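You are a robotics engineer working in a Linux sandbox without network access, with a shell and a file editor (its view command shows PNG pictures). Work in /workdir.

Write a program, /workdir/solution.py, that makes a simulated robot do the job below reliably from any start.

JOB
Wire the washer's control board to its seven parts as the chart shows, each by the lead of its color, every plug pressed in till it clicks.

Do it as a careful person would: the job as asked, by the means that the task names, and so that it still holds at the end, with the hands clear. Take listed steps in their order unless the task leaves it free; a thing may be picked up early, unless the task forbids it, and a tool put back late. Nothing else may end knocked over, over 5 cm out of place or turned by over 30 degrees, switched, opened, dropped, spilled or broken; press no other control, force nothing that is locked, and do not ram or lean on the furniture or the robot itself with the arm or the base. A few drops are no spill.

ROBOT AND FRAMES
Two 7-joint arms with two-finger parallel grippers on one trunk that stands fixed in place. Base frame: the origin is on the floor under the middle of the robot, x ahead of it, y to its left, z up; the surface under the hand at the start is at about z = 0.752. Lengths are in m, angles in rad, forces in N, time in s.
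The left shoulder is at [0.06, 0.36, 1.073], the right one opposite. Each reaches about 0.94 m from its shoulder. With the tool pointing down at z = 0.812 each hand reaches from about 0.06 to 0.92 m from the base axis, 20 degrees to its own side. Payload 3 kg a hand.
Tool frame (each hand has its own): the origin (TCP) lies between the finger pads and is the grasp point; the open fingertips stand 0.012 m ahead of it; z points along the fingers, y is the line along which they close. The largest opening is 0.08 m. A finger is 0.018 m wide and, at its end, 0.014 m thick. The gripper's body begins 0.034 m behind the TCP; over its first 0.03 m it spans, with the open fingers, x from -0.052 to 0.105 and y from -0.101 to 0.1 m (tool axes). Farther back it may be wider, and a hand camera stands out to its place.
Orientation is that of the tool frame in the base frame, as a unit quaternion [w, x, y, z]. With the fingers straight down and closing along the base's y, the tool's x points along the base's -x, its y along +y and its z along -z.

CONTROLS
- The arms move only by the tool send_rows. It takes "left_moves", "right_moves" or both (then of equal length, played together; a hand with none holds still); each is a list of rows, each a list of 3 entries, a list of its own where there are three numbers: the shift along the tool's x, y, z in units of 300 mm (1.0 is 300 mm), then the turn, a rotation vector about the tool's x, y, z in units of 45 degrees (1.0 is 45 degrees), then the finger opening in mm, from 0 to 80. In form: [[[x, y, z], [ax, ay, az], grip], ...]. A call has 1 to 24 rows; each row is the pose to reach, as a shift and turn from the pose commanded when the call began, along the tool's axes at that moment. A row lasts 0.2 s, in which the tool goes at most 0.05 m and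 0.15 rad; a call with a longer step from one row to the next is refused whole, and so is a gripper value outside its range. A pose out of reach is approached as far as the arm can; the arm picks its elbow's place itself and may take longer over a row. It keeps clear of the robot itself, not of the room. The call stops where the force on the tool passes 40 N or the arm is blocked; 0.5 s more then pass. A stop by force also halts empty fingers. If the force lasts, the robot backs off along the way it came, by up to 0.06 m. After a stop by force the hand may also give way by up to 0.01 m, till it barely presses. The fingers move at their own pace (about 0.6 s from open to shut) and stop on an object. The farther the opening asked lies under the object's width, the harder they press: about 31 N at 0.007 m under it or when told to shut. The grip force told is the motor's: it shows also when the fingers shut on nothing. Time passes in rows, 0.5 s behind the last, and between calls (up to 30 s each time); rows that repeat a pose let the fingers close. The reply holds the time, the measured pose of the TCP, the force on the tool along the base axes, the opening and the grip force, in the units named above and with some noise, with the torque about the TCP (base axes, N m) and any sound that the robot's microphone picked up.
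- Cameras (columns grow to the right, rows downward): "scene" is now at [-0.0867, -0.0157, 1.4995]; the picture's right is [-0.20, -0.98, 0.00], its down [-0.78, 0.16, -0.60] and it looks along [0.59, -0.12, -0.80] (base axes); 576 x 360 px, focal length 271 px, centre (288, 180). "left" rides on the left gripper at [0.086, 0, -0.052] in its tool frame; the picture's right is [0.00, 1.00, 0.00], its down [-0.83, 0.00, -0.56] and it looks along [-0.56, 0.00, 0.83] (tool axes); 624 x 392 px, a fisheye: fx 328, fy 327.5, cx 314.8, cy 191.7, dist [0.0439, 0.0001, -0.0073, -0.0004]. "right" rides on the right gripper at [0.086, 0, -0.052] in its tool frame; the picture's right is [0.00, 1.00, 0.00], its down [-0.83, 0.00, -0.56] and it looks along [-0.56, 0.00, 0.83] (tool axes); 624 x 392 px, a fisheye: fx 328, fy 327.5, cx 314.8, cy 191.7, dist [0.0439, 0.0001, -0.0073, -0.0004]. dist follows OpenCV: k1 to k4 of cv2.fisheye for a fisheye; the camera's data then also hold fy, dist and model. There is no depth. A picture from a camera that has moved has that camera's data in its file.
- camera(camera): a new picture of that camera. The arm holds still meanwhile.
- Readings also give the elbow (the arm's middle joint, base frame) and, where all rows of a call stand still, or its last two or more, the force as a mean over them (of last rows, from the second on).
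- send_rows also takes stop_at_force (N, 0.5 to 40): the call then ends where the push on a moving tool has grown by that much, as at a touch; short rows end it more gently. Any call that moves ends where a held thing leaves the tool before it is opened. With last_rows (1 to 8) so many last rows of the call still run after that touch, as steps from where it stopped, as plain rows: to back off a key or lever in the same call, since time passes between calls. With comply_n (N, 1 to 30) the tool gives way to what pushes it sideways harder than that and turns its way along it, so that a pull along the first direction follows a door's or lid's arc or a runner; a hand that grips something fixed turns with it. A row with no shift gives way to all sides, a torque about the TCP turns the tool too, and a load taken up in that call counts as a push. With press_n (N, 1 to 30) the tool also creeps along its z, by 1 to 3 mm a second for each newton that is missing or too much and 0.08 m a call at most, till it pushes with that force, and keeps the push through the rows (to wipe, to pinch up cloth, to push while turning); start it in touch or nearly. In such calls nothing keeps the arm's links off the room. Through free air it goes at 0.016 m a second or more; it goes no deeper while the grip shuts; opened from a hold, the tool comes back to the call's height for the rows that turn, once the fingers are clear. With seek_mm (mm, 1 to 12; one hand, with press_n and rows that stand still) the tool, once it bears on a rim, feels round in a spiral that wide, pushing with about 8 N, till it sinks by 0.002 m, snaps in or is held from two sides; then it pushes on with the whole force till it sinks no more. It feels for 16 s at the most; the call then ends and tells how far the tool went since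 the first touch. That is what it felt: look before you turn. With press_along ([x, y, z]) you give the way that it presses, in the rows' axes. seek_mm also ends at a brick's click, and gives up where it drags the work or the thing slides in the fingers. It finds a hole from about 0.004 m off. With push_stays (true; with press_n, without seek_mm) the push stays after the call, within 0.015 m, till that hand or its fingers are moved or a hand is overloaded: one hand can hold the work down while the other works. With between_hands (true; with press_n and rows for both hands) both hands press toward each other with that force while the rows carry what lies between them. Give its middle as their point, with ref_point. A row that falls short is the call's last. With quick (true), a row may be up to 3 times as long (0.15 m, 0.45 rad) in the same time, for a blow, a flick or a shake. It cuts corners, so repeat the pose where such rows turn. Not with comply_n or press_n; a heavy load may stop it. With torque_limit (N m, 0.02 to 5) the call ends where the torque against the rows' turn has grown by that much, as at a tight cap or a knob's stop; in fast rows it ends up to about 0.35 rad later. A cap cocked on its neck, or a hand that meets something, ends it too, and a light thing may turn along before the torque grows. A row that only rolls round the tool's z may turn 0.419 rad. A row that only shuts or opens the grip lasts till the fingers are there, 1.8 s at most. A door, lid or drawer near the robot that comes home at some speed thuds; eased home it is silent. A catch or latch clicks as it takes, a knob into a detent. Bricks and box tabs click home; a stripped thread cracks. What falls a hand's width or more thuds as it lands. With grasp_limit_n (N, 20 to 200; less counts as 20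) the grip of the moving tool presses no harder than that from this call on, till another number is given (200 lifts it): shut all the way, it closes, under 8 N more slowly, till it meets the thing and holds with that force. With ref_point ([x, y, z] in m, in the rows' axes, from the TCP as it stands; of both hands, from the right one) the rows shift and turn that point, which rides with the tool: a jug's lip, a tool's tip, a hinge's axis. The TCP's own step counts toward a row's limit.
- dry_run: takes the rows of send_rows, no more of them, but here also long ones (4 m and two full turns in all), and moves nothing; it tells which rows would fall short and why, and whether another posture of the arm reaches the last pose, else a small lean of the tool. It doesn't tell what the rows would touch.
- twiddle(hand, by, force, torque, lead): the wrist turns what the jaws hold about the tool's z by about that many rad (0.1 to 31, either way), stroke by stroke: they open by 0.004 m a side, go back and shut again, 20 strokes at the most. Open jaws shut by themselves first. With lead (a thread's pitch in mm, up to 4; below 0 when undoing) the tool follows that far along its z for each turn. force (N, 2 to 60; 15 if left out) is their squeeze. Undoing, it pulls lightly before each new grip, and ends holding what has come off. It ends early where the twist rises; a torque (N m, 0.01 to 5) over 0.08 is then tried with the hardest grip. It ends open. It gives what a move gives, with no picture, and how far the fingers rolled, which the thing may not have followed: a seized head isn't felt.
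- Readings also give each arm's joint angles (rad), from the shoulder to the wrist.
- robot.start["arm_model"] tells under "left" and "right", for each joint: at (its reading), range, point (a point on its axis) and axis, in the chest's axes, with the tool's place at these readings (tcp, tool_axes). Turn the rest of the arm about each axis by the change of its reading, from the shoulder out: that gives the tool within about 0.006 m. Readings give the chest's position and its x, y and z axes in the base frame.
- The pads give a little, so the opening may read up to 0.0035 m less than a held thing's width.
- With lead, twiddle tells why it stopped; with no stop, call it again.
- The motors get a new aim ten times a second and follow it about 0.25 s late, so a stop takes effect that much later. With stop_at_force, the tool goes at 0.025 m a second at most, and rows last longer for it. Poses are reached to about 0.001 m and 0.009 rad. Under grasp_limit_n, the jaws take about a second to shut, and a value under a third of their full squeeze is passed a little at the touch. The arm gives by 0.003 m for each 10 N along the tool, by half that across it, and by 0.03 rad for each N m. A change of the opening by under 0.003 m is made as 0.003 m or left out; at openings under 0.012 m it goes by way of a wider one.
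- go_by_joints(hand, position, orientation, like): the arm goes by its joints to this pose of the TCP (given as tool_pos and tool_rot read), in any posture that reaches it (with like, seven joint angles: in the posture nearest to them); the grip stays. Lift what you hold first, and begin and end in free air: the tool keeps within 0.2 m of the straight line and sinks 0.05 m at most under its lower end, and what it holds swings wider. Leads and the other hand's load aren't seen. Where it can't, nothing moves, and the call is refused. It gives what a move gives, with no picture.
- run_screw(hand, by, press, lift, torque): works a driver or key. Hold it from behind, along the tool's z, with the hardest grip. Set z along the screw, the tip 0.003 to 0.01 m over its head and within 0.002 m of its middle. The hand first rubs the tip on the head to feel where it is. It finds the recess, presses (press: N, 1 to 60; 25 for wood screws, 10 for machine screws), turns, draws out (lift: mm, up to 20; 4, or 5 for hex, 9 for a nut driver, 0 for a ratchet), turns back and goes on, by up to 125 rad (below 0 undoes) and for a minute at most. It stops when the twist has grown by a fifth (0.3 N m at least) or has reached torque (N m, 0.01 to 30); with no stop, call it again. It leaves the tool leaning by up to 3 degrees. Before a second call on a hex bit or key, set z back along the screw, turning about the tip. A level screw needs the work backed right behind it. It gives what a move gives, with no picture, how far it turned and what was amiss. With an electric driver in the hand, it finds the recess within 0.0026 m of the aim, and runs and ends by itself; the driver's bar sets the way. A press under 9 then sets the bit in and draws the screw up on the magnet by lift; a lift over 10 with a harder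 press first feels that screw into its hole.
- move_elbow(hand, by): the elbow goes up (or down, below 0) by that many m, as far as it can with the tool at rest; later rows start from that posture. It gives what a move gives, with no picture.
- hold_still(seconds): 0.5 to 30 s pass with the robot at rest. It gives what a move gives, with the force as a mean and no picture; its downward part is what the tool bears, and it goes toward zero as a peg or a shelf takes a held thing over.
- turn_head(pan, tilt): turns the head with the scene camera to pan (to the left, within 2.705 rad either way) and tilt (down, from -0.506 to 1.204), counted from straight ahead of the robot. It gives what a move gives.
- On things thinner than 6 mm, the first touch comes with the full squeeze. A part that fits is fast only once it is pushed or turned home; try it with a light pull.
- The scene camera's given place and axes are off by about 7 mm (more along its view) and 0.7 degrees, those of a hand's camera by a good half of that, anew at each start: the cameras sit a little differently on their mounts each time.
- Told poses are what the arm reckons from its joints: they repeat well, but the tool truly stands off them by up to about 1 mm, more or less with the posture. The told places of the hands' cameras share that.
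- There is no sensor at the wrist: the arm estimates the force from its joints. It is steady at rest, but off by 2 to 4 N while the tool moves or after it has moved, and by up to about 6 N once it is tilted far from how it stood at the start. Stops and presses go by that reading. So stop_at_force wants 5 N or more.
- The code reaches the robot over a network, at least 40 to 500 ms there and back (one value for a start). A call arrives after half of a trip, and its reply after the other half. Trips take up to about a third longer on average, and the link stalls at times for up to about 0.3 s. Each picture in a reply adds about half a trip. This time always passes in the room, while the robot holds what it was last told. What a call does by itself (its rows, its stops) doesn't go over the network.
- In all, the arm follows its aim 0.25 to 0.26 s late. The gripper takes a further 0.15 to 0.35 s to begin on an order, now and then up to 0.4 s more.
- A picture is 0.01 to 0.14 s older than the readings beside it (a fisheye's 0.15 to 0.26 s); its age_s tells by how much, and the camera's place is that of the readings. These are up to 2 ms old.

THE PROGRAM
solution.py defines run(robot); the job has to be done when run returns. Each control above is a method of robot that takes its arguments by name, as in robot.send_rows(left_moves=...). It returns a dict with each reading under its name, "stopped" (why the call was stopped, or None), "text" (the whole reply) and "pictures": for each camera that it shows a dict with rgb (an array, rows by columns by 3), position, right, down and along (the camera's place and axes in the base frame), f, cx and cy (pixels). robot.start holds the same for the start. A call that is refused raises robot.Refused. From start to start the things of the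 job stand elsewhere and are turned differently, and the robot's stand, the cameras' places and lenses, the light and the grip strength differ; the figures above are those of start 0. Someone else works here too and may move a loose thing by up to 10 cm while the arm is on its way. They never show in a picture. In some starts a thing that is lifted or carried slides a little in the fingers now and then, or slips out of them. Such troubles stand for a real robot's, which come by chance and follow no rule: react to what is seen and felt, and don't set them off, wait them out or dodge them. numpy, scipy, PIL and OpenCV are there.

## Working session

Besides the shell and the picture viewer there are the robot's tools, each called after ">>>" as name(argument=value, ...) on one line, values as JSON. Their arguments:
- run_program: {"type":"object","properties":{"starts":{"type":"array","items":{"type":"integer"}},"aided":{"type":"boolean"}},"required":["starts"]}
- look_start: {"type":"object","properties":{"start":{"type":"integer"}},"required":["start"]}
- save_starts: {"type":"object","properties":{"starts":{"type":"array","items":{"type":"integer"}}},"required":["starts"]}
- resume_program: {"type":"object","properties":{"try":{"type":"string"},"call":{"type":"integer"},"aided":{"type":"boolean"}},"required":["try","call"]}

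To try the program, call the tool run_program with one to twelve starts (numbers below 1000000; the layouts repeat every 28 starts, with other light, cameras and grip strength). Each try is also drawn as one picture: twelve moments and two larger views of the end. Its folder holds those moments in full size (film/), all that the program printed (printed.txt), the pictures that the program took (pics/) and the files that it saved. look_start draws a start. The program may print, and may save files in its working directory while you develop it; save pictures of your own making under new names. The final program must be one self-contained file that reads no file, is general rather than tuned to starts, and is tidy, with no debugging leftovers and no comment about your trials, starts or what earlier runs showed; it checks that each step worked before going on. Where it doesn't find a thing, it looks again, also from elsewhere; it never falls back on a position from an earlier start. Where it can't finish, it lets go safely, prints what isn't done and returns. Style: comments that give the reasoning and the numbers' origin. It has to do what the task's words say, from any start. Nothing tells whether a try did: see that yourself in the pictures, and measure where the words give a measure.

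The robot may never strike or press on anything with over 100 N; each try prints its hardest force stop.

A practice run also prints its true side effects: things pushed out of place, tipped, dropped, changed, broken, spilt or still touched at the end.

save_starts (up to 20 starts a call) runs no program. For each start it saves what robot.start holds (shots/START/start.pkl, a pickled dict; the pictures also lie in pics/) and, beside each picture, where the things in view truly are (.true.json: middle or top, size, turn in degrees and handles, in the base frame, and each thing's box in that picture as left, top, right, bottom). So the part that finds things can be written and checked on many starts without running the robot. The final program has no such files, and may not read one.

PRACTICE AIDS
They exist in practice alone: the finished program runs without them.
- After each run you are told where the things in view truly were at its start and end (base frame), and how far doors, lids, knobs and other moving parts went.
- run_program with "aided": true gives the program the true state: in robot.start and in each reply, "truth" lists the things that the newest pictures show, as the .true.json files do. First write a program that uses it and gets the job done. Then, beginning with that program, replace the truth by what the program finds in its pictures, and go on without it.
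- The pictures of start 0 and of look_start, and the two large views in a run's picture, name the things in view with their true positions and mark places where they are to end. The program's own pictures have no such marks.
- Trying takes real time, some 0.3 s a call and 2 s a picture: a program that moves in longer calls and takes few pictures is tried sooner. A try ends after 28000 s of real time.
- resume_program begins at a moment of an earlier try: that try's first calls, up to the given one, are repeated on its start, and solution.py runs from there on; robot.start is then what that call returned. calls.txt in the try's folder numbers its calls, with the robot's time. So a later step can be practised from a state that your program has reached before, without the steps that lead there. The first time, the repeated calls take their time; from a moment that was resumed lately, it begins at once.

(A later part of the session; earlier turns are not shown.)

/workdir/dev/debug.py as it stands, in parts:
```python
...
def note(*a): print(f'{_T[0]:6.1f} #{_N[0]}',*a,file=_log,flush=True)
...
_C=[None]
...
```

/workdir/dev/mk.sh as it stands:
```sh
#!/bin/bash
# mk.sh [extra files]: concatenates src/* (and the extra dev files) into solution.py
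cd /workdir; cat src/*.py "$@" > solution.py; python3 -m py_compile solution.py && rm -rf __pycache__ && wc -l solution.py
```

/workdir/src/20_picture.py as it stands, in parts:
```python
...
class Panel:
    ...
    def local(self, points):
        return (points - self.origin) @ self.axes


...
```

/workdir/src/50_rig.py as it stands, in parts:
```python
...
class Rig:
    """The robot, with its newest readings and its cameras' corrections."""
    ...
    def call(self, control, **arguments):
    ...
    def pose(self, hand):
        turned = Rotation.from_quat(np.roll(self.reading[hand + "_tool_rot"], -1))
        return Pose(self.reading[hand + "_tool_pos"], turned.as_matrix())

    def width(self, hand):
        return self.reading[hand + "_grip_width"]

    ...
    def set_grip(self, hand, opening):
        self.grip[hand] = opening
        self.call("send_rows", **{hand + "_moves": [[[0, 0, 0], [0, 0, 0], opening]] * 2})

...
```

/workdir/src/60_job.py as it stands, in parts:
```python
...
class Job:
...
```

View /workdir/v/a.png

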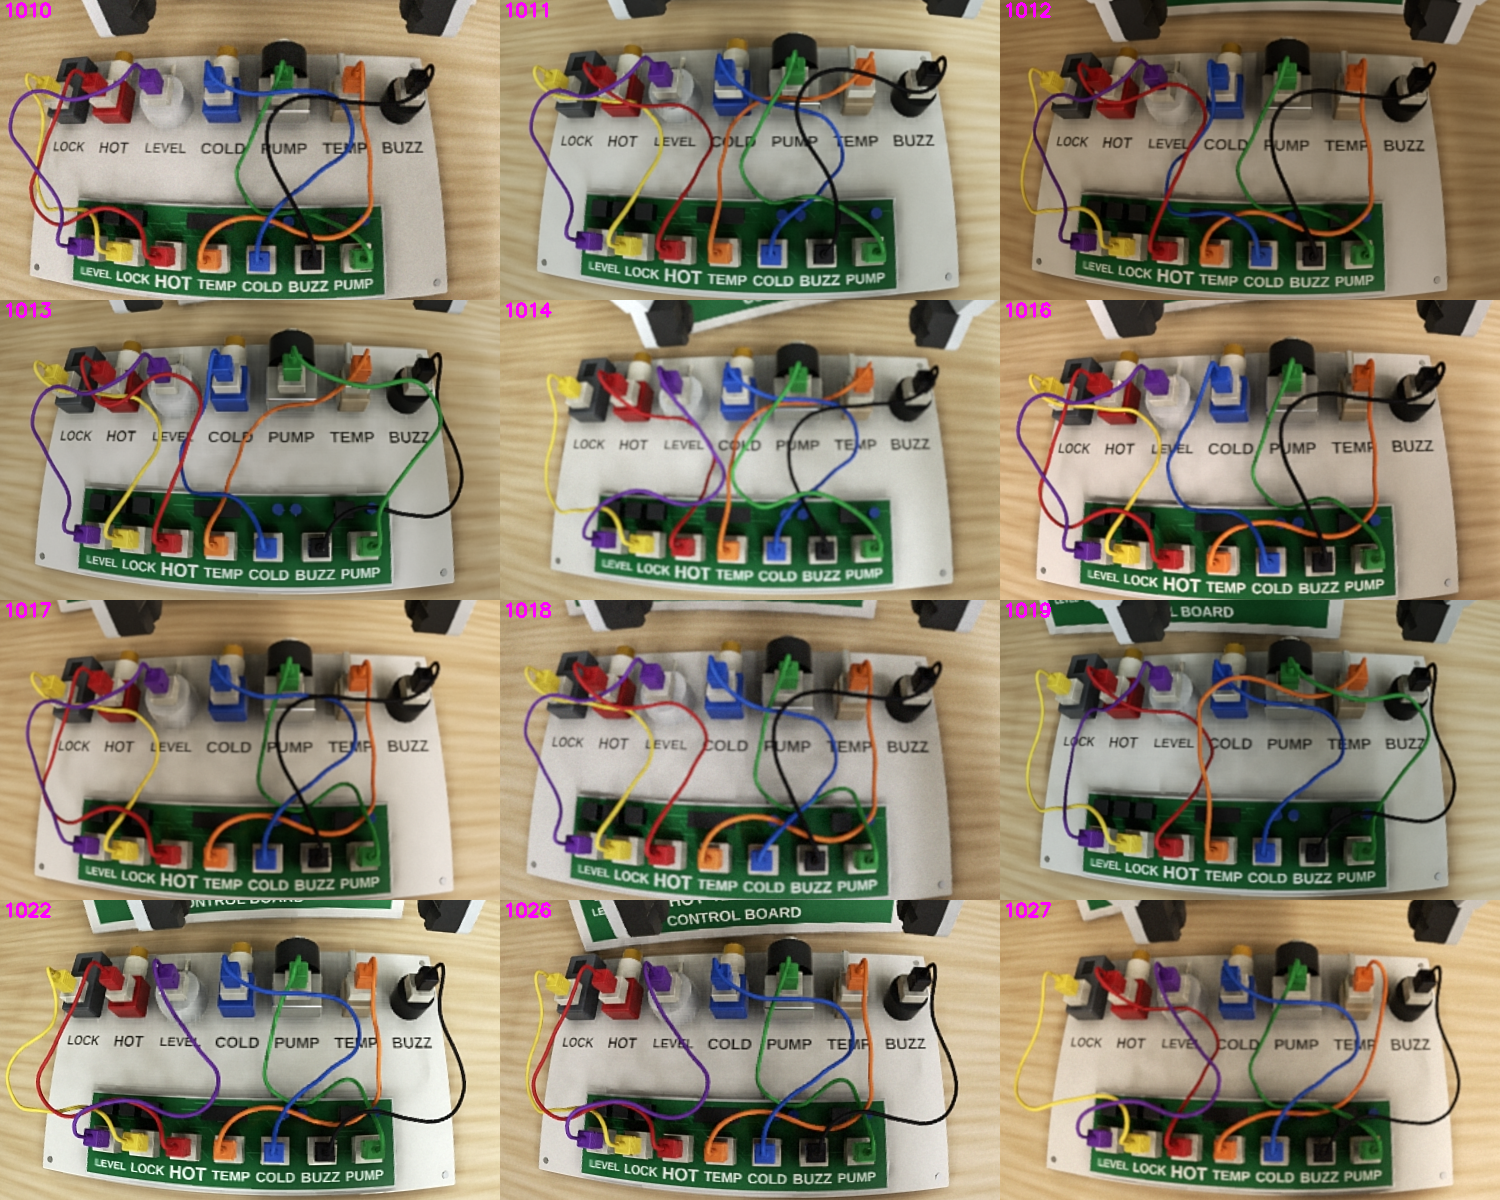

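```bash
cd /workdir && cat runs/028_start*/calls.txt | cut -d' ' -f4- | cut -c1-110 | sed 's/[0-9.]\+/N/g' | sort | uniq -c | sort -rn | head -20; for d in runs/028_start*; do echo $d $(grep -c 'left the tool' $d/calls.txt); done; cat dev/debug.py; cat dev/e12.py dev/e13.py; cat dev/tr.sh
```

```text
   7517 send_rows
   1274 camera
   1252 go_by_joints
runs/028_start1010 0
runs/028_start1011 0
runs/028_start1012 0
runs/028_start1013 0
runs/028_start1014 0
runs/028_start1016 0
runs/028_start1017 0
runs/028_start1018 0
runs/028_start1019 0
runs/028_start1022 0
runs/028_start1026 0
runs/028_start1027 0

# ---- debug hooks (development builds only)
import time as _time, pickle as _pickle
_log=open('log.txt','w'); _T=[0.0]; _N=[0]; _fits=[]; _K={'left':0,'right':0}
np.set_printoptions(precision=4,suppress=True,linewidth=200)
def note(*a): print(f'{_T[0]:6.1f} #{_N[0]}',*a,file=_log,flush=True)
_call=Rig.call
def _c(self,control,**k):
    try: r=_call(self,control,**k)
    except Trouble as t: note('   REFUSED',t); raise
    _T[0]=r['time']; _N[0]+=1
    f={h:np.round(r[h+'_wrist_force']) for h in HANDS}
    low=min(r[h+'_elbow'][2] for h in HANDS)
    if low<0.9: note('   ELBOW',r['left_elbow'],r['right_elbow'])
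    if 'leant' in r['text']: note('   LEANT',control,r['text'][r['text'].index('leant')-40:][:200])
    if control=='go_by_joints':
        h=k['hand']; note('   swing',h,'off',np.round(1000*np.linalg.norm(np.array(r[h+'_tool_pos'])-k['position']),1),'dq',np.round(np.abs(np.array(r[h+'_joint angles'])-k['like']).max(),2),r['stopped'])
    elif r['stopped'] or r.get('heard') or control!='send_rows' or 'press_n' in k or max(np.linalg.norm(v) for v in f.values())>12:
        note('  ',control,[x[0] for x in k if x[-5:]=='moves'],'stopped:',str(r['stopped']).split('; the commanded')[0].replace('the force on the tool changed by as much as was asked','TOUCH').replace('it sank and bears again, or is held from two sides','SANK'),'heard:',r.get('heard'),f['left'],f['right'],[l for l in r['text'].split('\n') if not l.startswith(('left_','right_','chest','head','time','heard','stopped','left joint','right joint'))])
    return r
Rig.call=_c
_look=Rig.look; _reach=Rig.reaches
_pics=[]
def _l(self,hand):
    import sys
    p=_look(self,hand); _N[0]+=1; _K[hand]+=1; p.name=f'{hand}{_K[hand]}'; p.cal=(self.mount[hand],self.white[hand])
    f=sys._getframe(1)
    while f.f_code.co_name in('view','look_down','<listcomp>'): f=f.f_back
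    _pics.append((p.name,f.f_code.co_name,_C[0],_N[0],p.cal,{h:(self.pose(h).place,self.pose(h).axes) for h in HANDS})); _pickle.dump(_pics,open('pics.pkl','wb'))
    return p
Rig.look=_l
_sg=Rig.set_grip
def _s(self,hand,o):
    _sg(self,hand,o)
    if o==0: note('   shut',hand,round(self.width(hand)*1000,1))
Rig.set_grip=_s
_fit=fit_plug
def fit_plug(views,poses,start,spread,*a,**k):
    P,sc,v=_fit(views,poses,start,spread,*a,**k)
    import sys; who=sys._getframe(1).f_code.co_name
    if who=='<genexpr>': who=sys._getframe(2).f_code.co_name
    if who not in('lying_plugs','<listcomp>','loose_plug'):
        note('   fit',who,[getattr(w[0],'name','') for w in views],round(sc,2),'start',np.round(start,4),'->',np.round(v,4))
        _fits.append(dict(who=who,views=[(w[0].name,w[0].cal) for w in views],place=P.place,axes=P.axes,score=sc,values=v,start=start,colour=_C[0]))
        _pickle.dump(_fits,open('fits.pkl','wb'))
    return P,sc,v
_C=[None]
def _wrap(name):
    f=getattr(Job,name)
    def g(self,*a,**k):
        note(name,*[x for x in a if isinstance(x,(str,int,np.ndarray))])
        for x in a:
            if isinstance(x,str) and x in COLOURS: _C[0]=x
        try: return f(self,*a,**k)
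        except Trouble as t: note(' TROUBLE in',name,':',t); raise
    setattr(Job,name,g)
for _n in ('survey','take','pick','let_hang','lay_down','step_back','shed','straighten','catch','insert','unplug','wire','inspect','fetch','grip_seated'):
    if hasattr(Job,_n): _wrap(_n)
_cal=calibrate
def calibrate(*a):
    r=_cal(*a); note('calibrate',r and r[0].values); return r
_play=Rig.play
def _p(self,paths,*a,**k):
    r=_play(self,paths,*a,**k)
    if r:
        for h in paths: note('   play',h,'miss',np.round((self.pose(h).place-paths[h].place)*1000,1),np.round(turn_vector(self.pose(h).axes@paths[h].axes.T),3),*([] if 'as was asked' in r else [self.reading[h+'_wrist_force'],self.reading[h+'_joint angles'],r[:60]]))
    return r
Rig.play=_p
_la=Job.lying_near
def _la2(self,*a):
    r=_la(self,*a); note('lying',a[:3],[(round(float(c),2),n,np.round(v,3).tolist()) for c,n,v in r]); return r
Job.lying_near=_la2

_pg=Job.plan_grasp
def _pg2(self,*a):
    n=_N[0]; r=_pg(self,*a); note('plan',r and (r[0],r[1],r[3]),'dry runs',_N[0]-n); return r
Job.plan_grasp=_pg2
_fp=find_panel
def find_panel(p):
    r=_fp(p); note('holes',round(float(r[1]),1)); return r
_sv=Job.survey
def _sv2(self):
    _sv(self); _pickle.dump(dict(panel=self.panel.values,chart=self.chart.values,wiring=self.wiring,mount=self.rig.mount,white=self.rig.white),open('survey.pkl','wb'))
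Job.survey=_sv2
_lp=loose_plug
def loose_plug(views,places):
    P,sc,v=_lp(views,places); note('   fit loose',[getattr(w[0],'name','') for w in views],round(sc,2),np.round(v,4)); return P,sc,v
_call2=Rig.call; _Q=[]
def _c2(self,control,**k):
    import sys
    q0={h:self.reading[h+'_joint angles'] for h in HANDS}; p0={h:(self.pose(h).place,self.pose(h).axes) for h in HANDS}
    r=_call2(self,control,**k)
    f=sys._getframe(1); names=[]
    while f: names.append(f.f_code.co_name); f=f.f_back
    _Q.append(dict(n=_N[0],control=control,k=k,q0=q0,p0=p0,q1={h:r[h+'_joint angles'] for h in HANDS},elbow={h:r[h+'_elbow'] for h in HANDS},stopped=r['stopped'],who=[n for n in names if n[0]!='_' and n!='g'][:5],text=r['text'] if control!='send_rows' or 'short' in r['text'] else ''))
    if len(_Q)%50==0: _pickle.dump(_Q,open('calls.pkl','wb'))
    return r
Rig.call=_c2

_br=Job.bring
def _br2(self,hand,socket):
    _br(self,hand,socket)
    if self.tries[socket]: self.rig.look(hand)
Job.bring=_br2
_run=run
def run(robot):
    _run(robot)
    _pickle.dump(_Q,open('calls.pkl','wb'))
    for c in ('scene',): robot.camera(camera=c)

_gc=Job.grasp_cable
def _gc2(self,hand,cable,others):
    g=_gc(self,hand,cable,others); note('   cable',len(cable),len(others),g and (self.panel.local(g.place),g.axes[:,1],g.axes[:,2])); return g
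Job.grasp_cable=_gc2
# drop experiment: wires some leads, then lets leads fall over the panel
_pick=Job.pick; _D=[0]
def _pk(self,hand,*a):
    if _D[0]>=4: raise SystemExit
    _pick(self,hand,*a)
    if len(self.seated)==2 and _D[0]<4:
        _D[0]+=1; r=np.random.default_rng(int(self.rig.reading['time']*10))
        self.rig.move(.03,**{hand:[Pose(self.panel.world([r.uniform(.03,.1),SIDE[hand]*r.uniform(-.05,.24),r.uniform(.42,.5)]),attitude(r.uniform(-40,60),0))]})
        note('DROP'); self.rig.set_grip(hand,40); self.rig.call('hold_still',seconds=1); self.rig.set_grip(hand,0)
Job.pick=_pk
Job.must_stop=lambda self:self.rig.reading['time']>1000
_r3=run
def run(robot):
    with suppress(SystemExit): _r3(robot)
# twin experiment: each lead's plugs are first pushed together, then the program has to get it; after the pick it is laid away
_pick=Job.pick; _seen=set(); _done=set()
def _pk(self,hand,colour,values,hold,held):
    rig=self.rig
    if colour not in _seen:
        _seen.add(colour)
        ends=[v for c,n,v in _LAST[0] if n==colour and not np.allclose(v,values)]
        if ends:
            self.take(hand,colour,values,hold)
            d=np.r_[ends[0][:2]-values[:2],0]; d=d-unit(d)*.0165; P=rig.pose(hand)
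            rig.move(.01,**{hand:[P.shifted(d+.002*Z)]}); rig.set_grip(hand,19); rig.move(.02,**{hand:[P.shifted(d+.05*Z)]})
            # the finger has shoved the twin on: squeeze both together
            rig.set_grip(hand,75); c=P.shifted(d+unit(d)*.014)
            rig.move(**{hand:[c.shifted(.04*Z)]}); rig.feel(hand,c.shifted(.002*Z),8); rig.set_grip(hand,34); rig.set_grip(hand,50); rig.move(.02,**{hand:[c.shifted(.08*Z)]})
            note('TWINNED',colour); raise Trouble('twinned')
    _pick(self,hand,colour,values,hold,held)
    note('GOT',colour,self.tries[colour])
Job.pick=_pk
_LAST=[None]; _ln=Job.lying_near
def _ln2(self,*a):
    _LAST[0]=_ln(self,*a); return _LAST[0]
Job.lying_near=_ln2
# repeated guarded descents, to see whether the force spike recurs
_b3=Job.bring
def _b4(self,hand,socket):
    _b3(self,hand,socket); rig=self.rig
    if self.tries[socket]: return
    r=np.random.default_rng(socket)
    for k in range(10):
        home=self.home(hand,socket).shifted(np.r_[r.normal(0,.0004,2),0])
        rig.move(.02,**{hand:[home.shifted(Z*.022)]})
        rig.play({hand:home},.004,stop_at_force=6)
    note('DESCENTS')
Job.bring=_b4
#!/bin/bash
# tr.sh RUN [n]: troubles per start
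for d in /workdir/runs/$1_start*; do echo "== ${d##*start}"; grep -E "TROUBLE|ELBOW|LEANT|REFUSED|thud|pop|stopped: [^N].*(force|block)|step_back|lay_down|unplug|let_hang|shed" $d/log.txt | grep -v "in pick" | sed -e 's/  */ /g' -e 's/TROUBLE in //' | cut -c1-${3:-130} | awk '{k=$0; sub(/^ *[0-9.]+ #[0-9]+ +/,"",k); if(k!=last) print; last=k}' | head -${2:-12}; done
```

View /workdir/runs/028_start1026/film.png

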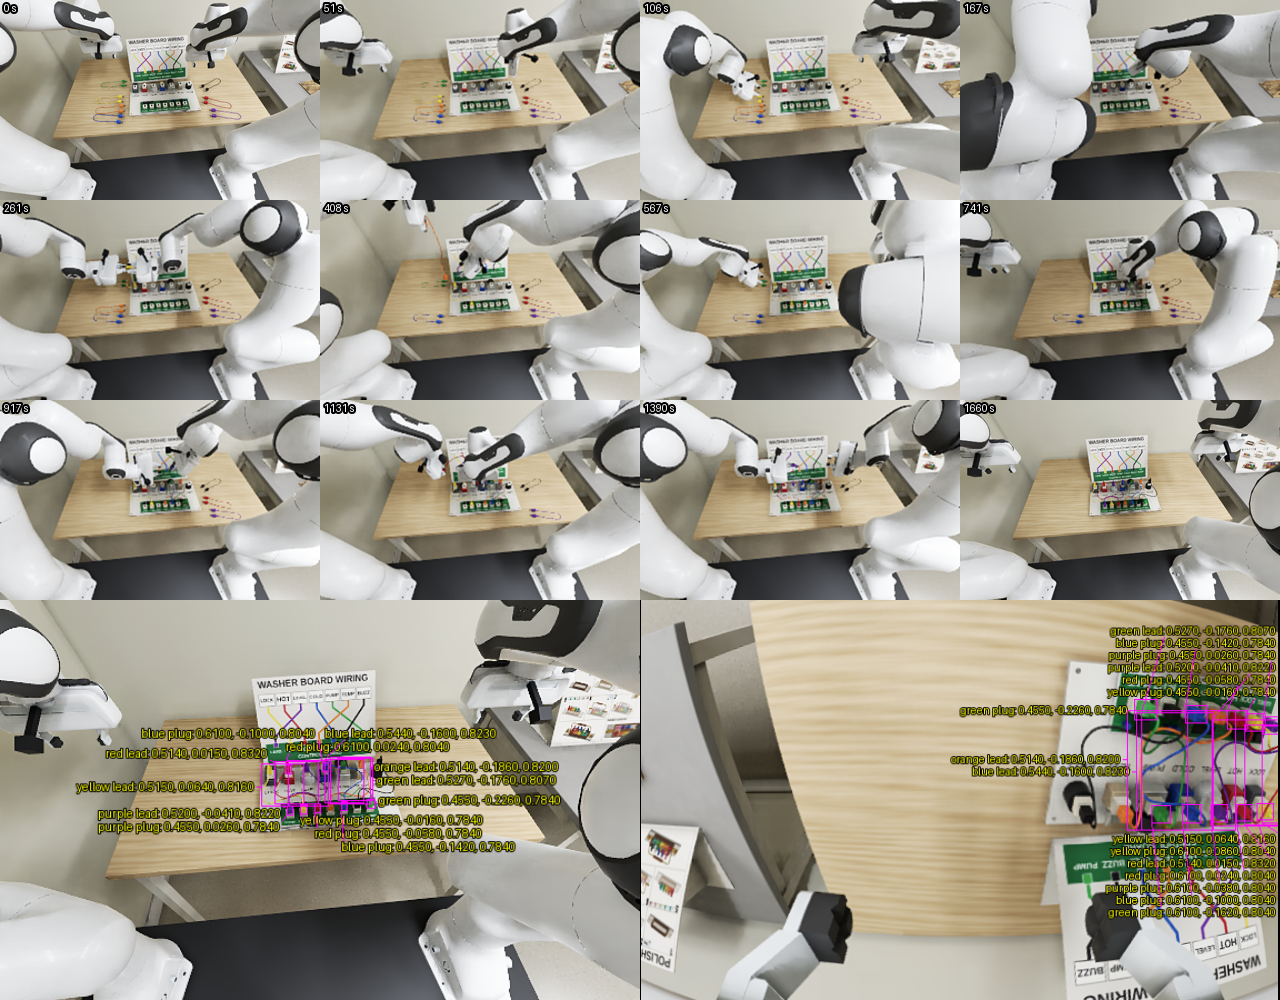

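```bash
cd /workdir && cat > dev/e14.py <<'E'
# random-slip experiment: up to four times a held plug is let fall after a random move
_J=[None]; _init=Job.__init__
def _i(self,robot):
    _init(self,robot); _J[0]=self
    self.dice=np.random.default_rng(int(robot.start['pictures']['scene']['rgb'].sum())); self.drops=0
Job.__init__=_i
_p3=Rig.play
def _p4(self,goals,*a,**k):
    r=_p3(self,goals,*a,**k); j=_J[0]
    for h in goals:
        if h in j.held and self.grip[h]==0 and self.width(h)>.012 and j.drops<4 and j.dice.random()<.015:
            import sys
            f=sys._getframe(1); names=[]
            while f: names.append(f.f_code.co_name); f=f.f_back
            j.drops+=1; note('TROUBLE DROP',h,_C[0],list(j.held),[n for n in names if n[0]!='_' and n not in('g','move')][:2],np.round(j.panel.local(self.pose(h).place),2))
            self.set_grip(h,30); self.call('hold_still',seconds=1); self.set_grip(h,0)
    return r
Rig.play=_p4
E
dev/mk.sh dev/debug.py dev/e14.py
```

```text
1539 solution.py
```

>>> run_program(starts=[20,23,25,26,24,27,0,13,7,22,9,5], aided=true)

```text
start 20: the program ran to its end; ended at 2468 s after 1186 calls; force stops 1, the hardest at 40 N; side effects: none; picture: runs/029_start20/film.png
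truly, at the start (base frame, m): yellow lead middle [0.542, 0.398, 0.743]; yellow plug middle [0.495, 0.305, 0.748], turned -105.0 degrees; yellow plug middle [0.536, 0.294, 0.748], turned -103.0 degrees; red lead middle [0.494, -0.414, 0.744]; red plug middle [0.435, -0.328, 0.748], turned -56.0 degrees; red plug middle [0.474, -0.312, 0.748], turned -67.0 degrees; purple lead middle [0.307, -0.409, 0.743]; purple plug middle [0.326, -0.307, 0.748], turned -113.0 degrees; purple plug middle [0.365, -0.323, 0.748], turned -109.0 degrees; blue lead middle [0.376, 0.394, 0.744]; blue plug middle [0.318, 0.314, 0.748], turned -122.0 degrees; blue plug middle [0.349, 0.29, 0.748], turned -115.0 degrees; green lead middle [0.767, 0.259, 0.743]; green plug middle [0.71, 0.172, 0.748], turned -110.0 degrees; green plug middle [0.749, 0.156, 0.748], turned -114.0 degrees; orange lead middle [0.405, 0.374, 0.744]
truly, at the end (base frame, m): yellow lead middle [0.493, 0.116, 0.798]; yellow plug middle [0.56, 0.186, 0.804], turned 1.0 degrees; yellow plug middle [0.405, 0.084, 0.784], turned -180.0 degrees; red lead middle [0.501, 0.056, 0.804]; red plug middle [0.405, 0.042, 0.784], turned 0.0 degrees; red plug middle [0.56, 0.124, 0.804], turned 180.0 degrees; purple lead middle [0.498, 0.132, 0.831]; purple plug middle [0.56, 0.062, 0.804], turned 180.0 degrees; purple plug middle [0.405, 0.126, 0.784], turned 0.0 degrees; blue lead middle [0.495, -0.058, 0.818]; blue plug middle [0.56, 0.0, 0.804], turned 1.0 degrees; blue plug middle [0.405, -0.042, 0.784], turned 180.0 degrees; green lead middle [0.473, -0.055, 0.821]; green plug middle [0.405, -0.126, 0.784], turned -180.0 degrees; green plug middle [0.56, -0.062, 0.804], turned 0.0 degrees; orange lead middle [0.503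, -0.037, 0.82]
All seven leads are plugged in.

start 23: the program ran to its end; ended at 2489 s after 1284 calls; force stops 0; side effects: none; picture: runs/029_start23/film.png
truly, at the start (base frame, m): yellow lead middle [0.488, 0.339, 0.745]; yellow plug middle [0.495, 0.24, 0.748], turned -92.0 degrees; yellow plug middle [0.535, 0.243, 0.748], turned 92.0 degrees; red lead middle [0.441, -0.447, 0.743]; red plug middle [0.423, -0.345, 0.748], turned -94.0 degrees; red plug middle [0.465, -0.346, 0.748], turned -95.0 degrees; purple lead middle [0.304, -0.419, 0.743]; purple plug middle [0.306, -0.316, 0.748], turned -103.0 degrees; purple plug middle [0.347, -0.325, 0.748], turned -99.0 degrees; blue lead middle [0.326, 0.231, 0.743]; blue plug middle [0.289, 0.134, 0.748], turned -102.0 degrees; blue plug middle [0.33, 0.127, 0.748], turned -99.0 degrees; green lead middle [0.656, 0.319, 0.743]; green plug middle [0.629, 0.219, 0.748], turned -92.0 degrees; green plug middle [0.67, 0.216, 0.748], turned -96.0 degrees; orange lead middle [0.432, 0.342, 0.744]
truly, at the end (base frame, m): yellow lead middle [0.479, 0.082, 0.824]; yellow plug middle [0.56, 0.136, 0.804], turned 180.0 degrees; yellow plug middle [0.405, 0.034, 0.784], turned 0.0 degrees; red lead middle [0.496, 0.002, 0.838]; red plug middle [0.405, -0.008, 0.784], turned 0.0 degrees; red plug middle [0.56, 0.074, 0.804], turned 0.0 degrees; purple lead middle [0.477, 0.011, 0.807]; purple plug middle [0.405, 0.076, 0.784], turned 0.0 degrees; purple plug middle [0.56, 0.012, 0.804], turned -180.0 degrees; blue lead middle [0.474, -0.039, 0.804]; blue plug middle [0.405, -0.092, 0.784], turned 0.0 degrees; blue plug middle [0.56, -0.05, 0.804], turned 0.0 degrees; green lead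 middle [0.498, -0.179, 0.814]; green plug middle [0.56, -0.112, 0.804], turned 0.0 degrees; green plug middle [0.405, -0.176, 0.784], turned 180.0 degrees; orange lead middle [0.47, -0.124, 0.83]
All seven leads are plugged in.

start 25: the program ran to its end; ended at 2103 s after 1203 calls; force stops 1, the hardest at 40 N; side effects: none; picture: runs/029_start25/film.png
truly, at the start (base frame, m): yellow lead middle [0.554, 0.388, 0.743]; yellow plug middle [0.528, 0.288, 0.748], turned -92.0 degrees; yellow plug middle [0.57, 0.286, 0.748], turned -90.0 degrees; red lead middle [0.558, -0.4, 0.743]; red plug middle [0.51, -0.308, 0.748], turned -77.0 degrees; red plug middle [0.551, -0.297, 0.748], turned -78.0 degrees; purple lead middle [0.447, -0.372, 0.743]; purple plug middle [0.423, -0.271, 0.748], turned -89.0 degrees; purple plug middle [0.465, -0.27, 0.748], turned -85.0 degrees; blue lead middle [0.34, 0.366, 0.743]; blue plug middle [0.347, 0.263, 0.748], turned -78.0 degrees; blue plug middle [0.388, 0.274, 0.748], turned -74.0 degrees; green lead middle [0.69, 0.407, 0.743]; green plug middle [0.643, 0.315, 0.748], turned -104.0 degrees; green plug middle [0.684, 0.304, 0.748], turned -108.0 degrees; orange lead middle [0.479, 0.39, 0.743]
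truly, at the end (base frame, m): yellow lead middle [0.524, 0.158, 0.805]; yellow plug middle [0.455, 0.084, 0.784], turned -180.0 degrees; yellow plug middle [0.61, 0.186, 0.804], turned 0.0 degrees; red lead middle [0.549, 0.062, 0.805]; red plug middle [0.455, 0.042, 0.784], turned 0.0 degrees; red plug middle [0.61, 0.124, 0.804], turned -180.0 degrees; purple lead middle [0.524, 0.055, 0.814]; purple plug middle [0.455, 0.126, 0.784], turned 0.0 degrees; purple plug middle [0.61, 0.062, 0.804], turned -180.0 degrees; blue lead middle [0.529, 0.004, 0.799]; blue plug middle [0.455, -0.042, 0.784], turned -180.0 degrees; blue plug middle [0.61, 0.0, 0.804], turned 0.0 degrees; green lead middle [0.526, -0.062, 0.803]; green plug middle [0.455, -0.126, 0.784], turned -180.0 degrees; green plug middle [0.61, -0.062, 0.804], turned 0.0 degrees; orange lead middle [0.544, -0.048, 0.793]
All seven leads are plugged in.

start 26: the program ran to its end; ended at 2231 s after 1222 calls; force stops 0; side effects: none; picture: runs/029_start26/film.png
truly, at the start (base frame, m): yellow lead middle [0.647, 0.417, 0.743]; yellow plug middle [0.63, 0.314, 0.748], turned -87.0 degrees; yellow plug middle [0.672, 0.316, 0.748], turned -85.0 degrees; red lead middle [0.565, -0.395, 0.743]; red plug middle [0.582, -0.293, 0.748], turned -114.0 degrees; red plug middle [0.621, -0.308, 0.748], turned -115.0 degrees; purple lead middle [0.507, -0.373, 0.743]; purple plug middle [0.49, -0.27, 0.748], turned -92.0 degrees; purple plug middle [0.532, -0.272, 0.748], turned -89.0 degrees; blue lead middle [0.456, 0.394, 0.743]; blue plug middle [0.439, 0.292, 0.748], turned -90.0 degrees; blue plug middle [0.481, 0.293, 0.748], turned -87.0 degrees; green lead middle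 [0.805, 0.364, 0.743]; green plug middle [0.811, 0.261, 0.748], turned -74.0 degrees; green plug middle [0.851, 0.271, 0.748], turned -78.0 degrees; orange lead middle [0.577, 0.403, 0.743]
truly, at the end (base frame, m): yellow lead middle [0.649, 0.107, 0.808]; yellow plug middle [0.71, 0.186, 0.804], turned 0.0 degrees; yellow plug middle [0.555, 0.084, 0.784], turned -180.0 degrees; red lead middle [0.649, 0.057, 0.802]; red plug middle [0.555, 0.042, 0.784], turned 0.0 degrees; red plug middle [0.71, 0.124, 0.804], turned -180.0 degrees; purple lead middle [0.637, 0.098, 0.802]; purple plug middle [0.555, 0.126, 0.784], turned 0.0 degrees; purple plug middle [0.71, 0.062, 0.804], turned 0.0 degrees; blue lead middle [0.629, 0.012, 0.81]; blue plug middle [0.71, 0.0, 0.804], turned -180.0 degrees; blue plug middle [0.555, -0.042, 0.784], turned 0.0 degrees; green lead middle [0.626, -0.063, 0.801]; green plug middle [0.555, -0.126, 0.784], turned -180.0 degrees; green plug middle [0.71, -0.062, 0.804], turned 0.0 degrees; orange lead middle [0.647, -0.045, 0.802]
All seven leads are plugged in.

start 24: the program ran to its end; ended at 1925 s after 1095 calls; force stops 0; side effects: none; picture: runs/029_start24/film.png
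truly, at the start (base frame, m): yellow lead middle [0.5, 0.26, 0.743]; yellow plug middle [0.478, 0.158, 0.748], turned -90.0 degrees; yellow plug middle [0.52, 0.158, 0.748], turned -88.0 degrees; red lead middle [0.481, -0.528, 0.743]; red plug middle [0.46, -0.426, 0.748], turned -92.0 degrees; red plug middle [0.502, -0.426, 0.748], turned -93.0 degrees; purple lead middle [0.293, -0.499, 0.743]; purple plug middle [0.317, -0.398, 0.748], turned -113.0 degrees; purple plug middle [0.355, -0.415, 0.748], turned -111.0 degrees; blue lead middle [0.335, 0.237, 0.743]; blue plug middle [0.309, 0.137, 0.748], turned -96.0 degrees; blue plug middle [0.351, 0.134, 0.748], turned -92.0 degrees; green lead middle [0.719, 0.192, 0.743]; green plug middle [0.662, 0.105, 0.748], turned -111.0 degrees; green plug middle [0.7, 0.089, 0.748], turned -115.0 degrees; orange lead middle [0.41, 0.269, 0.743]
truly, at the end (base frame, m): yellow lead middle [0.498, -0.04, 0.802]; yellow plug middle [0.56, 0.036, 0.804], turned 0.0 degrees; yellow plug middle [0.405, -0.066, 0.784], turned -180.0 degrees; red lead middle [0.502, -0.098, 0.817]; red plug middle [0.405, -0.108, 0.784], turned 0.0 degrees; red plug middle [0.56, -0.026, 0.804], turned -179.0 degrees; purple lead middle [0.469, -0.092, 0.83]; purple plug middle [0.405, -0.024, 0.784], turned 0.0 degrees; purple plug middle [0.56, -0.088, 0.804], turned -180.0 degrees; blue lead middle [0.496, -0.207, 0.811]; blue plug middle [0.56, -0.15, 0.804], turned 0.0 degrees; blue plug middle [0.405, -0.192, 0.784], turned 180.0 degrees; green lead middle [0.477, -0.208, 0.815]; green plug middle [0.405, -0.276, 0.784], turned -180.0 degrees; green plug middle [0.56, -0.212, 0.804], turned 0.0 degrees; orange lead middle [0.504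, -0.186, 0.811]
All seven leads are plugged in.

start 27: the program ran to its end; ended at 2028 s after 1024 calls; force stops 1, the hardest at 40 N; side effects: none; picture: runs/029_start27/film.png
truly, at the start (base frame, m): yellow lead middle [0.499, 0.233, 0.743]; yellow plug middle [0.496, 0.129, 0.748], turned -80.0 degrees; yellow plug middle [0.537, 0.137, 0.748], turned -78.0 degrees; red lead middle [0.465, -0.538, 0.743]; red plug middle [0.46, -0.434, 0.748], turned -102.0 degrees; red plug middle [0.501, -0.441, 0.748], turned -103.0 degrees; purple lead middle [0.328, -0.514, 0.743]; purple plug middle [0.318, -0.41, 0.748], turned -97.0 degrees; purple plug middle [0.36, -0.415, 0.748], turned -93.0 degrees; blue lead middle [0.372, 0.242, 0.744]; blue plug middle [0.322, 0.15, 0.748], turned -179.0 degrees; blue plug middle [0.362, 0.14, 0.748], turned -153.0 degrees; green lead middle [0.682, 0.21, 0.743]; green plug middle [0.616, 0.13, 0.748], turned -117.0 degrees; green plug middle [0.653, 0.11, 0.748], turned -121.0 degrees; orange lead middle [0.423, 0.221, 0.744]
truly, at the end (base frame, m): yellow lead middle [0.498, -0.042, 0.808]; yellow plug middle [0.56, 0.036, 0.804], turned 1.0 degrees; yellow plug middle [0.405, -0.066, 0.784], turned -180.0 degrees; red lead middle [0.469, -0.033, 0.813]; red plug middle [0.56, -0.026, 0.804], turned 180.0 degrees; red plug middle [0.405, -0.108, 0.784], turned 0.0 degrees; purple lead middle [0.482, -0.07, 0.814]; purple plug middle [0.56, -0.088, 0.804], turned 0.0 degrees; purple plug middle [0.405, -0.024, 0.784], turned -179.0 degrees; blue lead middle [0.478, -0.139, 0.801]; blue plug middle [0.405, -0.192, 0.784], turned -179.0 degrees; blue plug middle [0.56, -0.15, 0.804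], turned 0.0 degrees; green lead middle [0.476, -0.224, 0.806]; green plug middle [0.405, -0.276, 0.784], turned 180.0 degrees; green plug middle [0.56, -0.212, 0.804], turned 0.0 degrees; orange lead middle [0.465, -0.234, 0.816]
All seven leads are plugged in.

start 0: the program ran to its end; ended at 2333 s after 1113 calls; force stops 0; side effects: none; picture: runs/029_start0/film.png
truly, at the start (base frame, m): yellow lead middle [0.547, 0.31, 0.745]; yellow plug middle [0.547, 0.206, 0.748], turned -78.0 degrees; yellow plug middle [0.586, 0.215, 0.748], turned -138.0 degrees; red lead middle [0.578, -0.47, 0.743]; red plug middle [0.507, -0.392, 0.748], turned -65.0 degrees; red plug middle [0.544, -0.373, 0.748], turned -66.0 degrees; purple lead middle [0.377, -0.509, 0.743]; purple plug middle [0.342, -0.411, 0.748], turned -82.0 degrees; purple plug middle [0.383, -0.405, 0.748], turned -79.0 degrees; blue lead middle [0.355, 0.284, 0.743]; blue plug middle [0.365, 0.181, 0.748], turned -75.0 degrees; blue plug middle [0.405, 0.193, 0.748], turned -72.0 degrees; green lead middle [0.725, 0.278, 0.743]; green plug middle [0.656, 0.2, 0.748], turned -119.0 degrees; green plug middle [0.692, 0.179, 0.748], turned -123.0 degrees; orange lead middle [0.521, 0.31, 0.744]
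truly, at the end (base frame, m): yellow lead middle [0.514, 0.063, 0.82]; yellow plug middle [0.455, -0.016, 0.784], turned -180.0 degrees; yellow plug middle [0.61, 0.086, 0.804], turned 0.0 degrees; red lead middle [0.55, -0.044, 0.805]; red plug middle [0.455, -0.058, 0.784], turned 0.0 degrees; red plug middle [0.61, 0.024, 0.804], turned -180.0 degrees; purple lead middle [0.519, -0.044, 0.824]; purple plug middle [0.455, 0.026, 0.784], turned 0.0 degrees; purple plug middle [0.61, -0.038, 0.804], turned -180.0 degrees; blue lead middle [0.543, -0.162, 0.832]; blue plug middle [0.61, -0.1, 0.804], turned 0.0 degrees; blue plug middle [0.455, -0.142, 0.784], turned 180.0 degrees; green lead middle [0.526, -0.163, 0.802]; green plug middle [0.455, -0.226, 0.784], turned -180.0 degrees; green plug middle [0.61, -0.162, 0.804], turned 0.0 degrees; orange lead middle [0.554, -0.135, 0.836]
All seven leads are plugged in.

start 13: the program ran to its end; ended at 1406 s after 811 calls; force stops 0; side effects: none; picture: runs/029_start13/film.png
truly, at the start (base frame, m): yellow lead middle [0.614, 0.312, 0.744]; yellow plug middle [0.586, 0.222, 0.748], turned -103.0 degrees; yellow plug middle [0.622, 0.201, 0.748], turned -89.0 degrees; red lead middle [0.567, -0.503, 0.743]; red plug middle [0.53, -0.407, 0.748], turned -78.0 degrees; red plug middle [0.57, -0.399, 0.748], turned -95.0 degrees; purple lead middle [0.4, -0.421, 0.743]; purple plug middle [0.39, -0.317, 0.748], turned -96.0 degrees; purple plug middle [0.432, -0.322, 0.748], turned -93.0 degrees; blue lead middle [0.441, 0.297, 0.744]; blue plug middle [0.397, 0.201, 0.748], turned -120.0 degrees; blue plug middle [0.442, 0.195, 0.748], turned -104.0 degrees; green lead middle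 [0.644, 0.309, 0.745]; green plug middle [0.677, 0.204, 0.748], turned -165.0 degrees; green plug middle [0.706, 0.236, 0.748], turned -73.0 degrees; orange lead middle [0.445, 0.208, 0.743]
truly, at the end (base frame, m): yellow lead middle [0.598, 0.008, 0.808]; yellow plug middle [0.66, 0.086, 0.804], turned 1.0 degrees; yellow plug middle [0.505, -0.016, 0.784], turned 180.0 degrees; red lead middle [0.565, 0.014, 0.833]; red plug middle [0.66, 0.024, 0.804], turned -180.0 degrees; red plug middle [0.505, -0.058, 0.784], turned 0.0 degrees; purple lead middle [0.594, 0.028, 0.808]; purple plug middle [0.66, -0.038, 0.804], turned 180.0 degrees; purple plug middle [0.505, 0.026, 0.784], turned 0.0 degrees; blue lead middle [0.587, -0.148, 0.799]; blue plug middle [0.66, -0.1, 0.804], turned 0.0 degrees; blue plug middle [0.504, -0.142, 0.785], turned 180.0 degrees; green lead middle [0.599, -0.219, 0.831]; green plug middle [0.66, -0.162, 0.804], turned 1.0 degrees; green plug middle [0.505, -0.226, 0.784], turned -180.0 degrees; orange lead middle [0.601, -0.136, 0.832]
All seven leads are plugged in.

start 7: the program ran to its end; ended at 1882 s after 1043 calls; force stops 0; side effects: none; picture: runs/029_start7/film.png
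truly, at the start (base frame, m): yellow lead middle [0.73, 0.367, 0.743]; yellow plug middle [0.69, 0.271, 0.748], turned -100.0 degrees; yellow plug middle [0.732, 0.263, 0.748], turned -98.0 degrees; red lead middle [0.651, -0.404, 0.743]; red plug middle [0.619, -0.305, 0.748], turned -86.0 degrees; red plug middle [0.661, -0.3, 0.748], turned -87.0 degrees; purple lead middle [0.507, -0.261, 0.743]; purple plug middle [0.489, -0.159, 0.748], turned -92.0 degrees; purple plug middle [0.531, -0.16, 0.748], turned -89.0 degrees; blue lead middle [0.549, 0.376, 0.745]; blue plug middle [0.498, 0.285, 0.748], turned -103.0 degrees; blue plug middle [0.535, 0.274, 0.748], turned -107.0 degrees; green lead middle [0.869, 0.384, 0.743]; green plug middle [0.816, 0.295, 0.748], turned -108.0 degrees; green plug middle [0.856, 0.281, 0.748], turned -112.0 degrees; orange lead middle [0.575, 0.369, 0.745]
truly, at the end (base frame, m): yellow lead middle [0.666, 0.163, 0.811]; yellow plug middle [0.605, 0.084, 0.784], turned -180.0 degrees; yellow plug middle [0.76, 0.186, 0.804], turned 0.0 degrees; red lead middle [0.693, 0.056, 0.798]; red plug middle [0.605, 0.042, 0.784], turned 0.0 degrees; red plug middle [0.76, 0.124, 0.804], turned -180.0 degrees; purple lead middle [0.677, 0.062, 0.808]; purple plug middle [0.605, 0.126, 0.784], turned 0.0 degrees; purple plug middle [0.76, 0.062, 0.804], turned 180.0 degrees; blue lead middle [0.695, -0.058, 0.815]; blue plug middle [0.76, 0.0, 0.804], turned 0.0 degrees; blue plug middle [0.605, -0.042, 0.784], turned -180.0 degrees; green lead middle [0.694, -0.103, 0.8]; green plug middle [0.76, -0.062, 0.804], turned 0.0 degrees; green plug middle [0.605, -0.126, 0.784], turned -1.0 degrees; orange lead middle [0.667, -0.083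, 0.814]
All seven leads are plugged in.

start 22: the program ran to its end; ended at 1740 s after 988 calls; force stops 0; side effects: none; picture: runs/029_start22/film.png
truly, at the start (base frame, m): yellow lead middle [0.722, 0.302, 0.743]; yellow plug middle [0.683, 0.206, 0.748], turned -100.0 degrees; yellow plug middle [0.725, 0.199, 0.748], turned -98.0 degrees; red lead middle [0.625, -0.491, 0.743]; red plug middle [0.622, -0.387, 0.748], turned -103.0 degrees; red plug middle [0.664, -0.395, 0.748], turned -104.0 degrees; purple lead middle [0.556, -0.515, 0.743]; purple plug middle [0.542, -0.412, 0.748], turned -94.0 degrees; purple plug middle [0.584, -0.414, 0.748], turned -91.0 degrees; blue lead middle [0.512, 0.309, 0.743]; blue plug middle [0.489, 0.208, 0.748], turned -94.0 degrees; blue plug middle [0.531, 0.207, 0.748], turned -90.0 degrees; green lead middle [0.884, 0.261, 0.743]; green plug middle [0.853, 0.162, 0.748], turned -95.0 degrees; green plug middle [0.894, 0.158, 0.748], turned -99.0 degrees; orange lead middle [0.6, 0.299, 0.743]
truly, at the end (base frame, m): yellow lead middle [0.694, 0.012, 0.8]; yellow plug middle [0.605, -0.016, 0.784], turned 0.0 degrees; yellow plug middle [0.76, 0.086, 0.804], turned -180.0 degrees; red lead middle [0.665, 0.0, 0.86]; red plug middle [0.76, 0.024, 0.804], turned -180.0 degrees; red plug middle [0.605, -0.058, 0.784], turned 1.0 degrees; purple lead middle [0.67, -0.043, 0.817]; purple plug middle [0.605, 0.026, 0.784], turned 0.0 degrees; purple plug middle [0.76, -0.038, 0.804], turned -180.0 degrees; blue lead middle [0.692, -0.156, 0.806]; blue plug middle [0.76, -0.1, 0.804], turned 0.0 degrees; blue plug middle [0.605, -0.142, 0.784], turned 180.0 degrees; green lead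 middle [0.676, -0.162, 0.808]; green plug middle [0.605, -0.226, 0.784], turned -180.0 degrees; green plug middle [0.76, -0.162, 0.804], turned 0.0 degrees; orange lead middle [0.664, -0.185, 0.814]
All seven leads are plugged in.

start 9: the program ran to its end; ended at 2238 s after 1116 calls; force stops 0; side effects: none; picture: runs/029_start9/film.png
truly, at the start (base frame, m): yellow lead middle [0.642, 0.315, 0.743]; yellow plug middle [0.595, 0.223, 0.748], turned -105.0 degrees; yellow plug middle [0.635, 0.212, 0.748], turned -103.0 degrees; red lead middle [0.57, -0.489, 0.743]; red plug middle [0.56, -0.386, 0.748], turned -99.0 degrees; red plug middle [0.602, -0.391, 0.748], turned -100.0 degrees; purple lead middle [0.459, -0.424, 0.743]; purple plug middle [0.399, -0.339, 0.748], turned -66.0 degrees; purple plug middle [0.437, -0.322, 0.748], turned -63.0 degrees; blue lead middle [0.391, 0.288, 0.743]; blue plug middle [0.399, 0.184, 0.748], turned -77.0 degrees; blue plug middle [0.439, 0.195, 0.748], turned -74.0 degrees; green lead middle [0.721, 0.315, 0.743]; green plug middle [0.699, 0.214, 0.748], turned -89.0 degrees; green plug middle [0.741, 0.213, 0.748], turned -93.0 degrees; orange lead middle [0.507, 0.319, 0.743]
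truly, at the end (base frame, m): yellow lead middle [0.593, 0.025, 0.823]; yellow plug middle [0.505, -0.016, 0.784], turned 180.0 degrees; yellow plug middle [0.66, 0.086, 0.804], turned -180.0 degrees; red lead middle [0.567, 0.013, 0.824]; red plug middle [0.66, 0.024, 0.804], turned 180.0 degrees; red plug middle [0.505, -0.058, 0.784], turned 0.0 degrees; purple lead middle [0.594, 0.035, 0.832]; purple plug middle [0.66, -0.038, 0.804], turned 180.0 degrees; purple plug middle [0.505, 0.026, 0.784], turned 0.0 degrees; blue lead middle [0.579, -0.089, 0.8]; blue plug middle [0.505, -0.142, 0.784], turned -179.0 degrees; blue plug middle [0.66, -0.1, 0.804], turned 0.0 degrees; green lead middle [0.597, -0.229, 0.812]; green plug middle [0.66, -0.162, 0.804], turned 0.0 degrees; green plug middle [0.505, -0.226, 0.784], turned 180.0 degrees; orange lead middle [0.597, -0.145, 0.801]
All seven leads are plugged in.

start 5: the program ran to its end; ended at 2784 s after 1330 calls; force stops 0; side effects: none; picture: runs/029_start5/film.png
truly, at the start (base frame, m): yellow lead middle [0.602, 0.398, 0.743]; yellow plug middle [0.537, 0.317, 0.748], turned -117.0 degrees; yellow plug middle [0.574, 0.298, 0.748], turned -115.0 degrees; red lead middle [0.461, -0.37, 0.743]; red plug middle [0.489, -0.27, 0.748], turned -120.0 degrees; red plug middle [0.526, -0.289, 0.748], turned -121.0 degrees; purple lead middle [0.358, -0.408, 0.743]; purple plug middle [0.36, -0.304, 0.748], turned -103.0 degrees; purple plug middle [0.401, -0.313, 0.748], turned -100.0 degrees; blue lead middle [0.391, 0.365, 0.743]; blue plug middle [0.371, 0.263, 0.748], turned -92.0 degrees; blue plug middle [0.413, 0.263, 0.748], turned -89.0 degrees; green lead middle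 [0.72, 0.33, 0.743]; green plug middle [0.722, 0.226, 0.748], turned -76.0 degrees; green plug middle [0.762, 0.236, 0.748], turned -80.0 degrees; orange lead middle [0.467, 0.377, 0.743]
truly, at the end (base frame, m): yellow lead middle [0.549, 0.106, 0.812]; yellow plug middle [0.61, 0.186, 0.804], turned 1.0 degrees; yellow plug middle [0.455, 0.084, 0.784], turned -179.0 degrees; red lead middle [0.514, 0.115, 0.825]; red plug middle [0.61, 0.124, 0.804], turned 180.0 degrees; red plug middle [0.455, 0.042, 0.784], turned 0.0 degrees; purple lead middle [0.546, 0.132, 0.838]; purple plug middle [0.61, 0.062, 0.804], turned 180.0 degrees; purple plug middle [0.455, 0.126, 0.784], turned 0.0 degrees; blue lead middle [0.527, -0.051, 0.845]; blue plug middle [0.61, 0.0, 0.804], turned -180.0 degrees; blue plug middle [0.455, -0.042, 0.784], turned 0.0 degrees; green lead middle [0.545, -0.129, 0.816]; green plug middle [0.61, -0.062, 0.804], turned 0.0 degrees; green plug middle [0.455, -0.126, 0.784], turned 180.0 degrees; orange lead middle [0.552, -0.04, 0.809]
All seven leads are plugged in.
```

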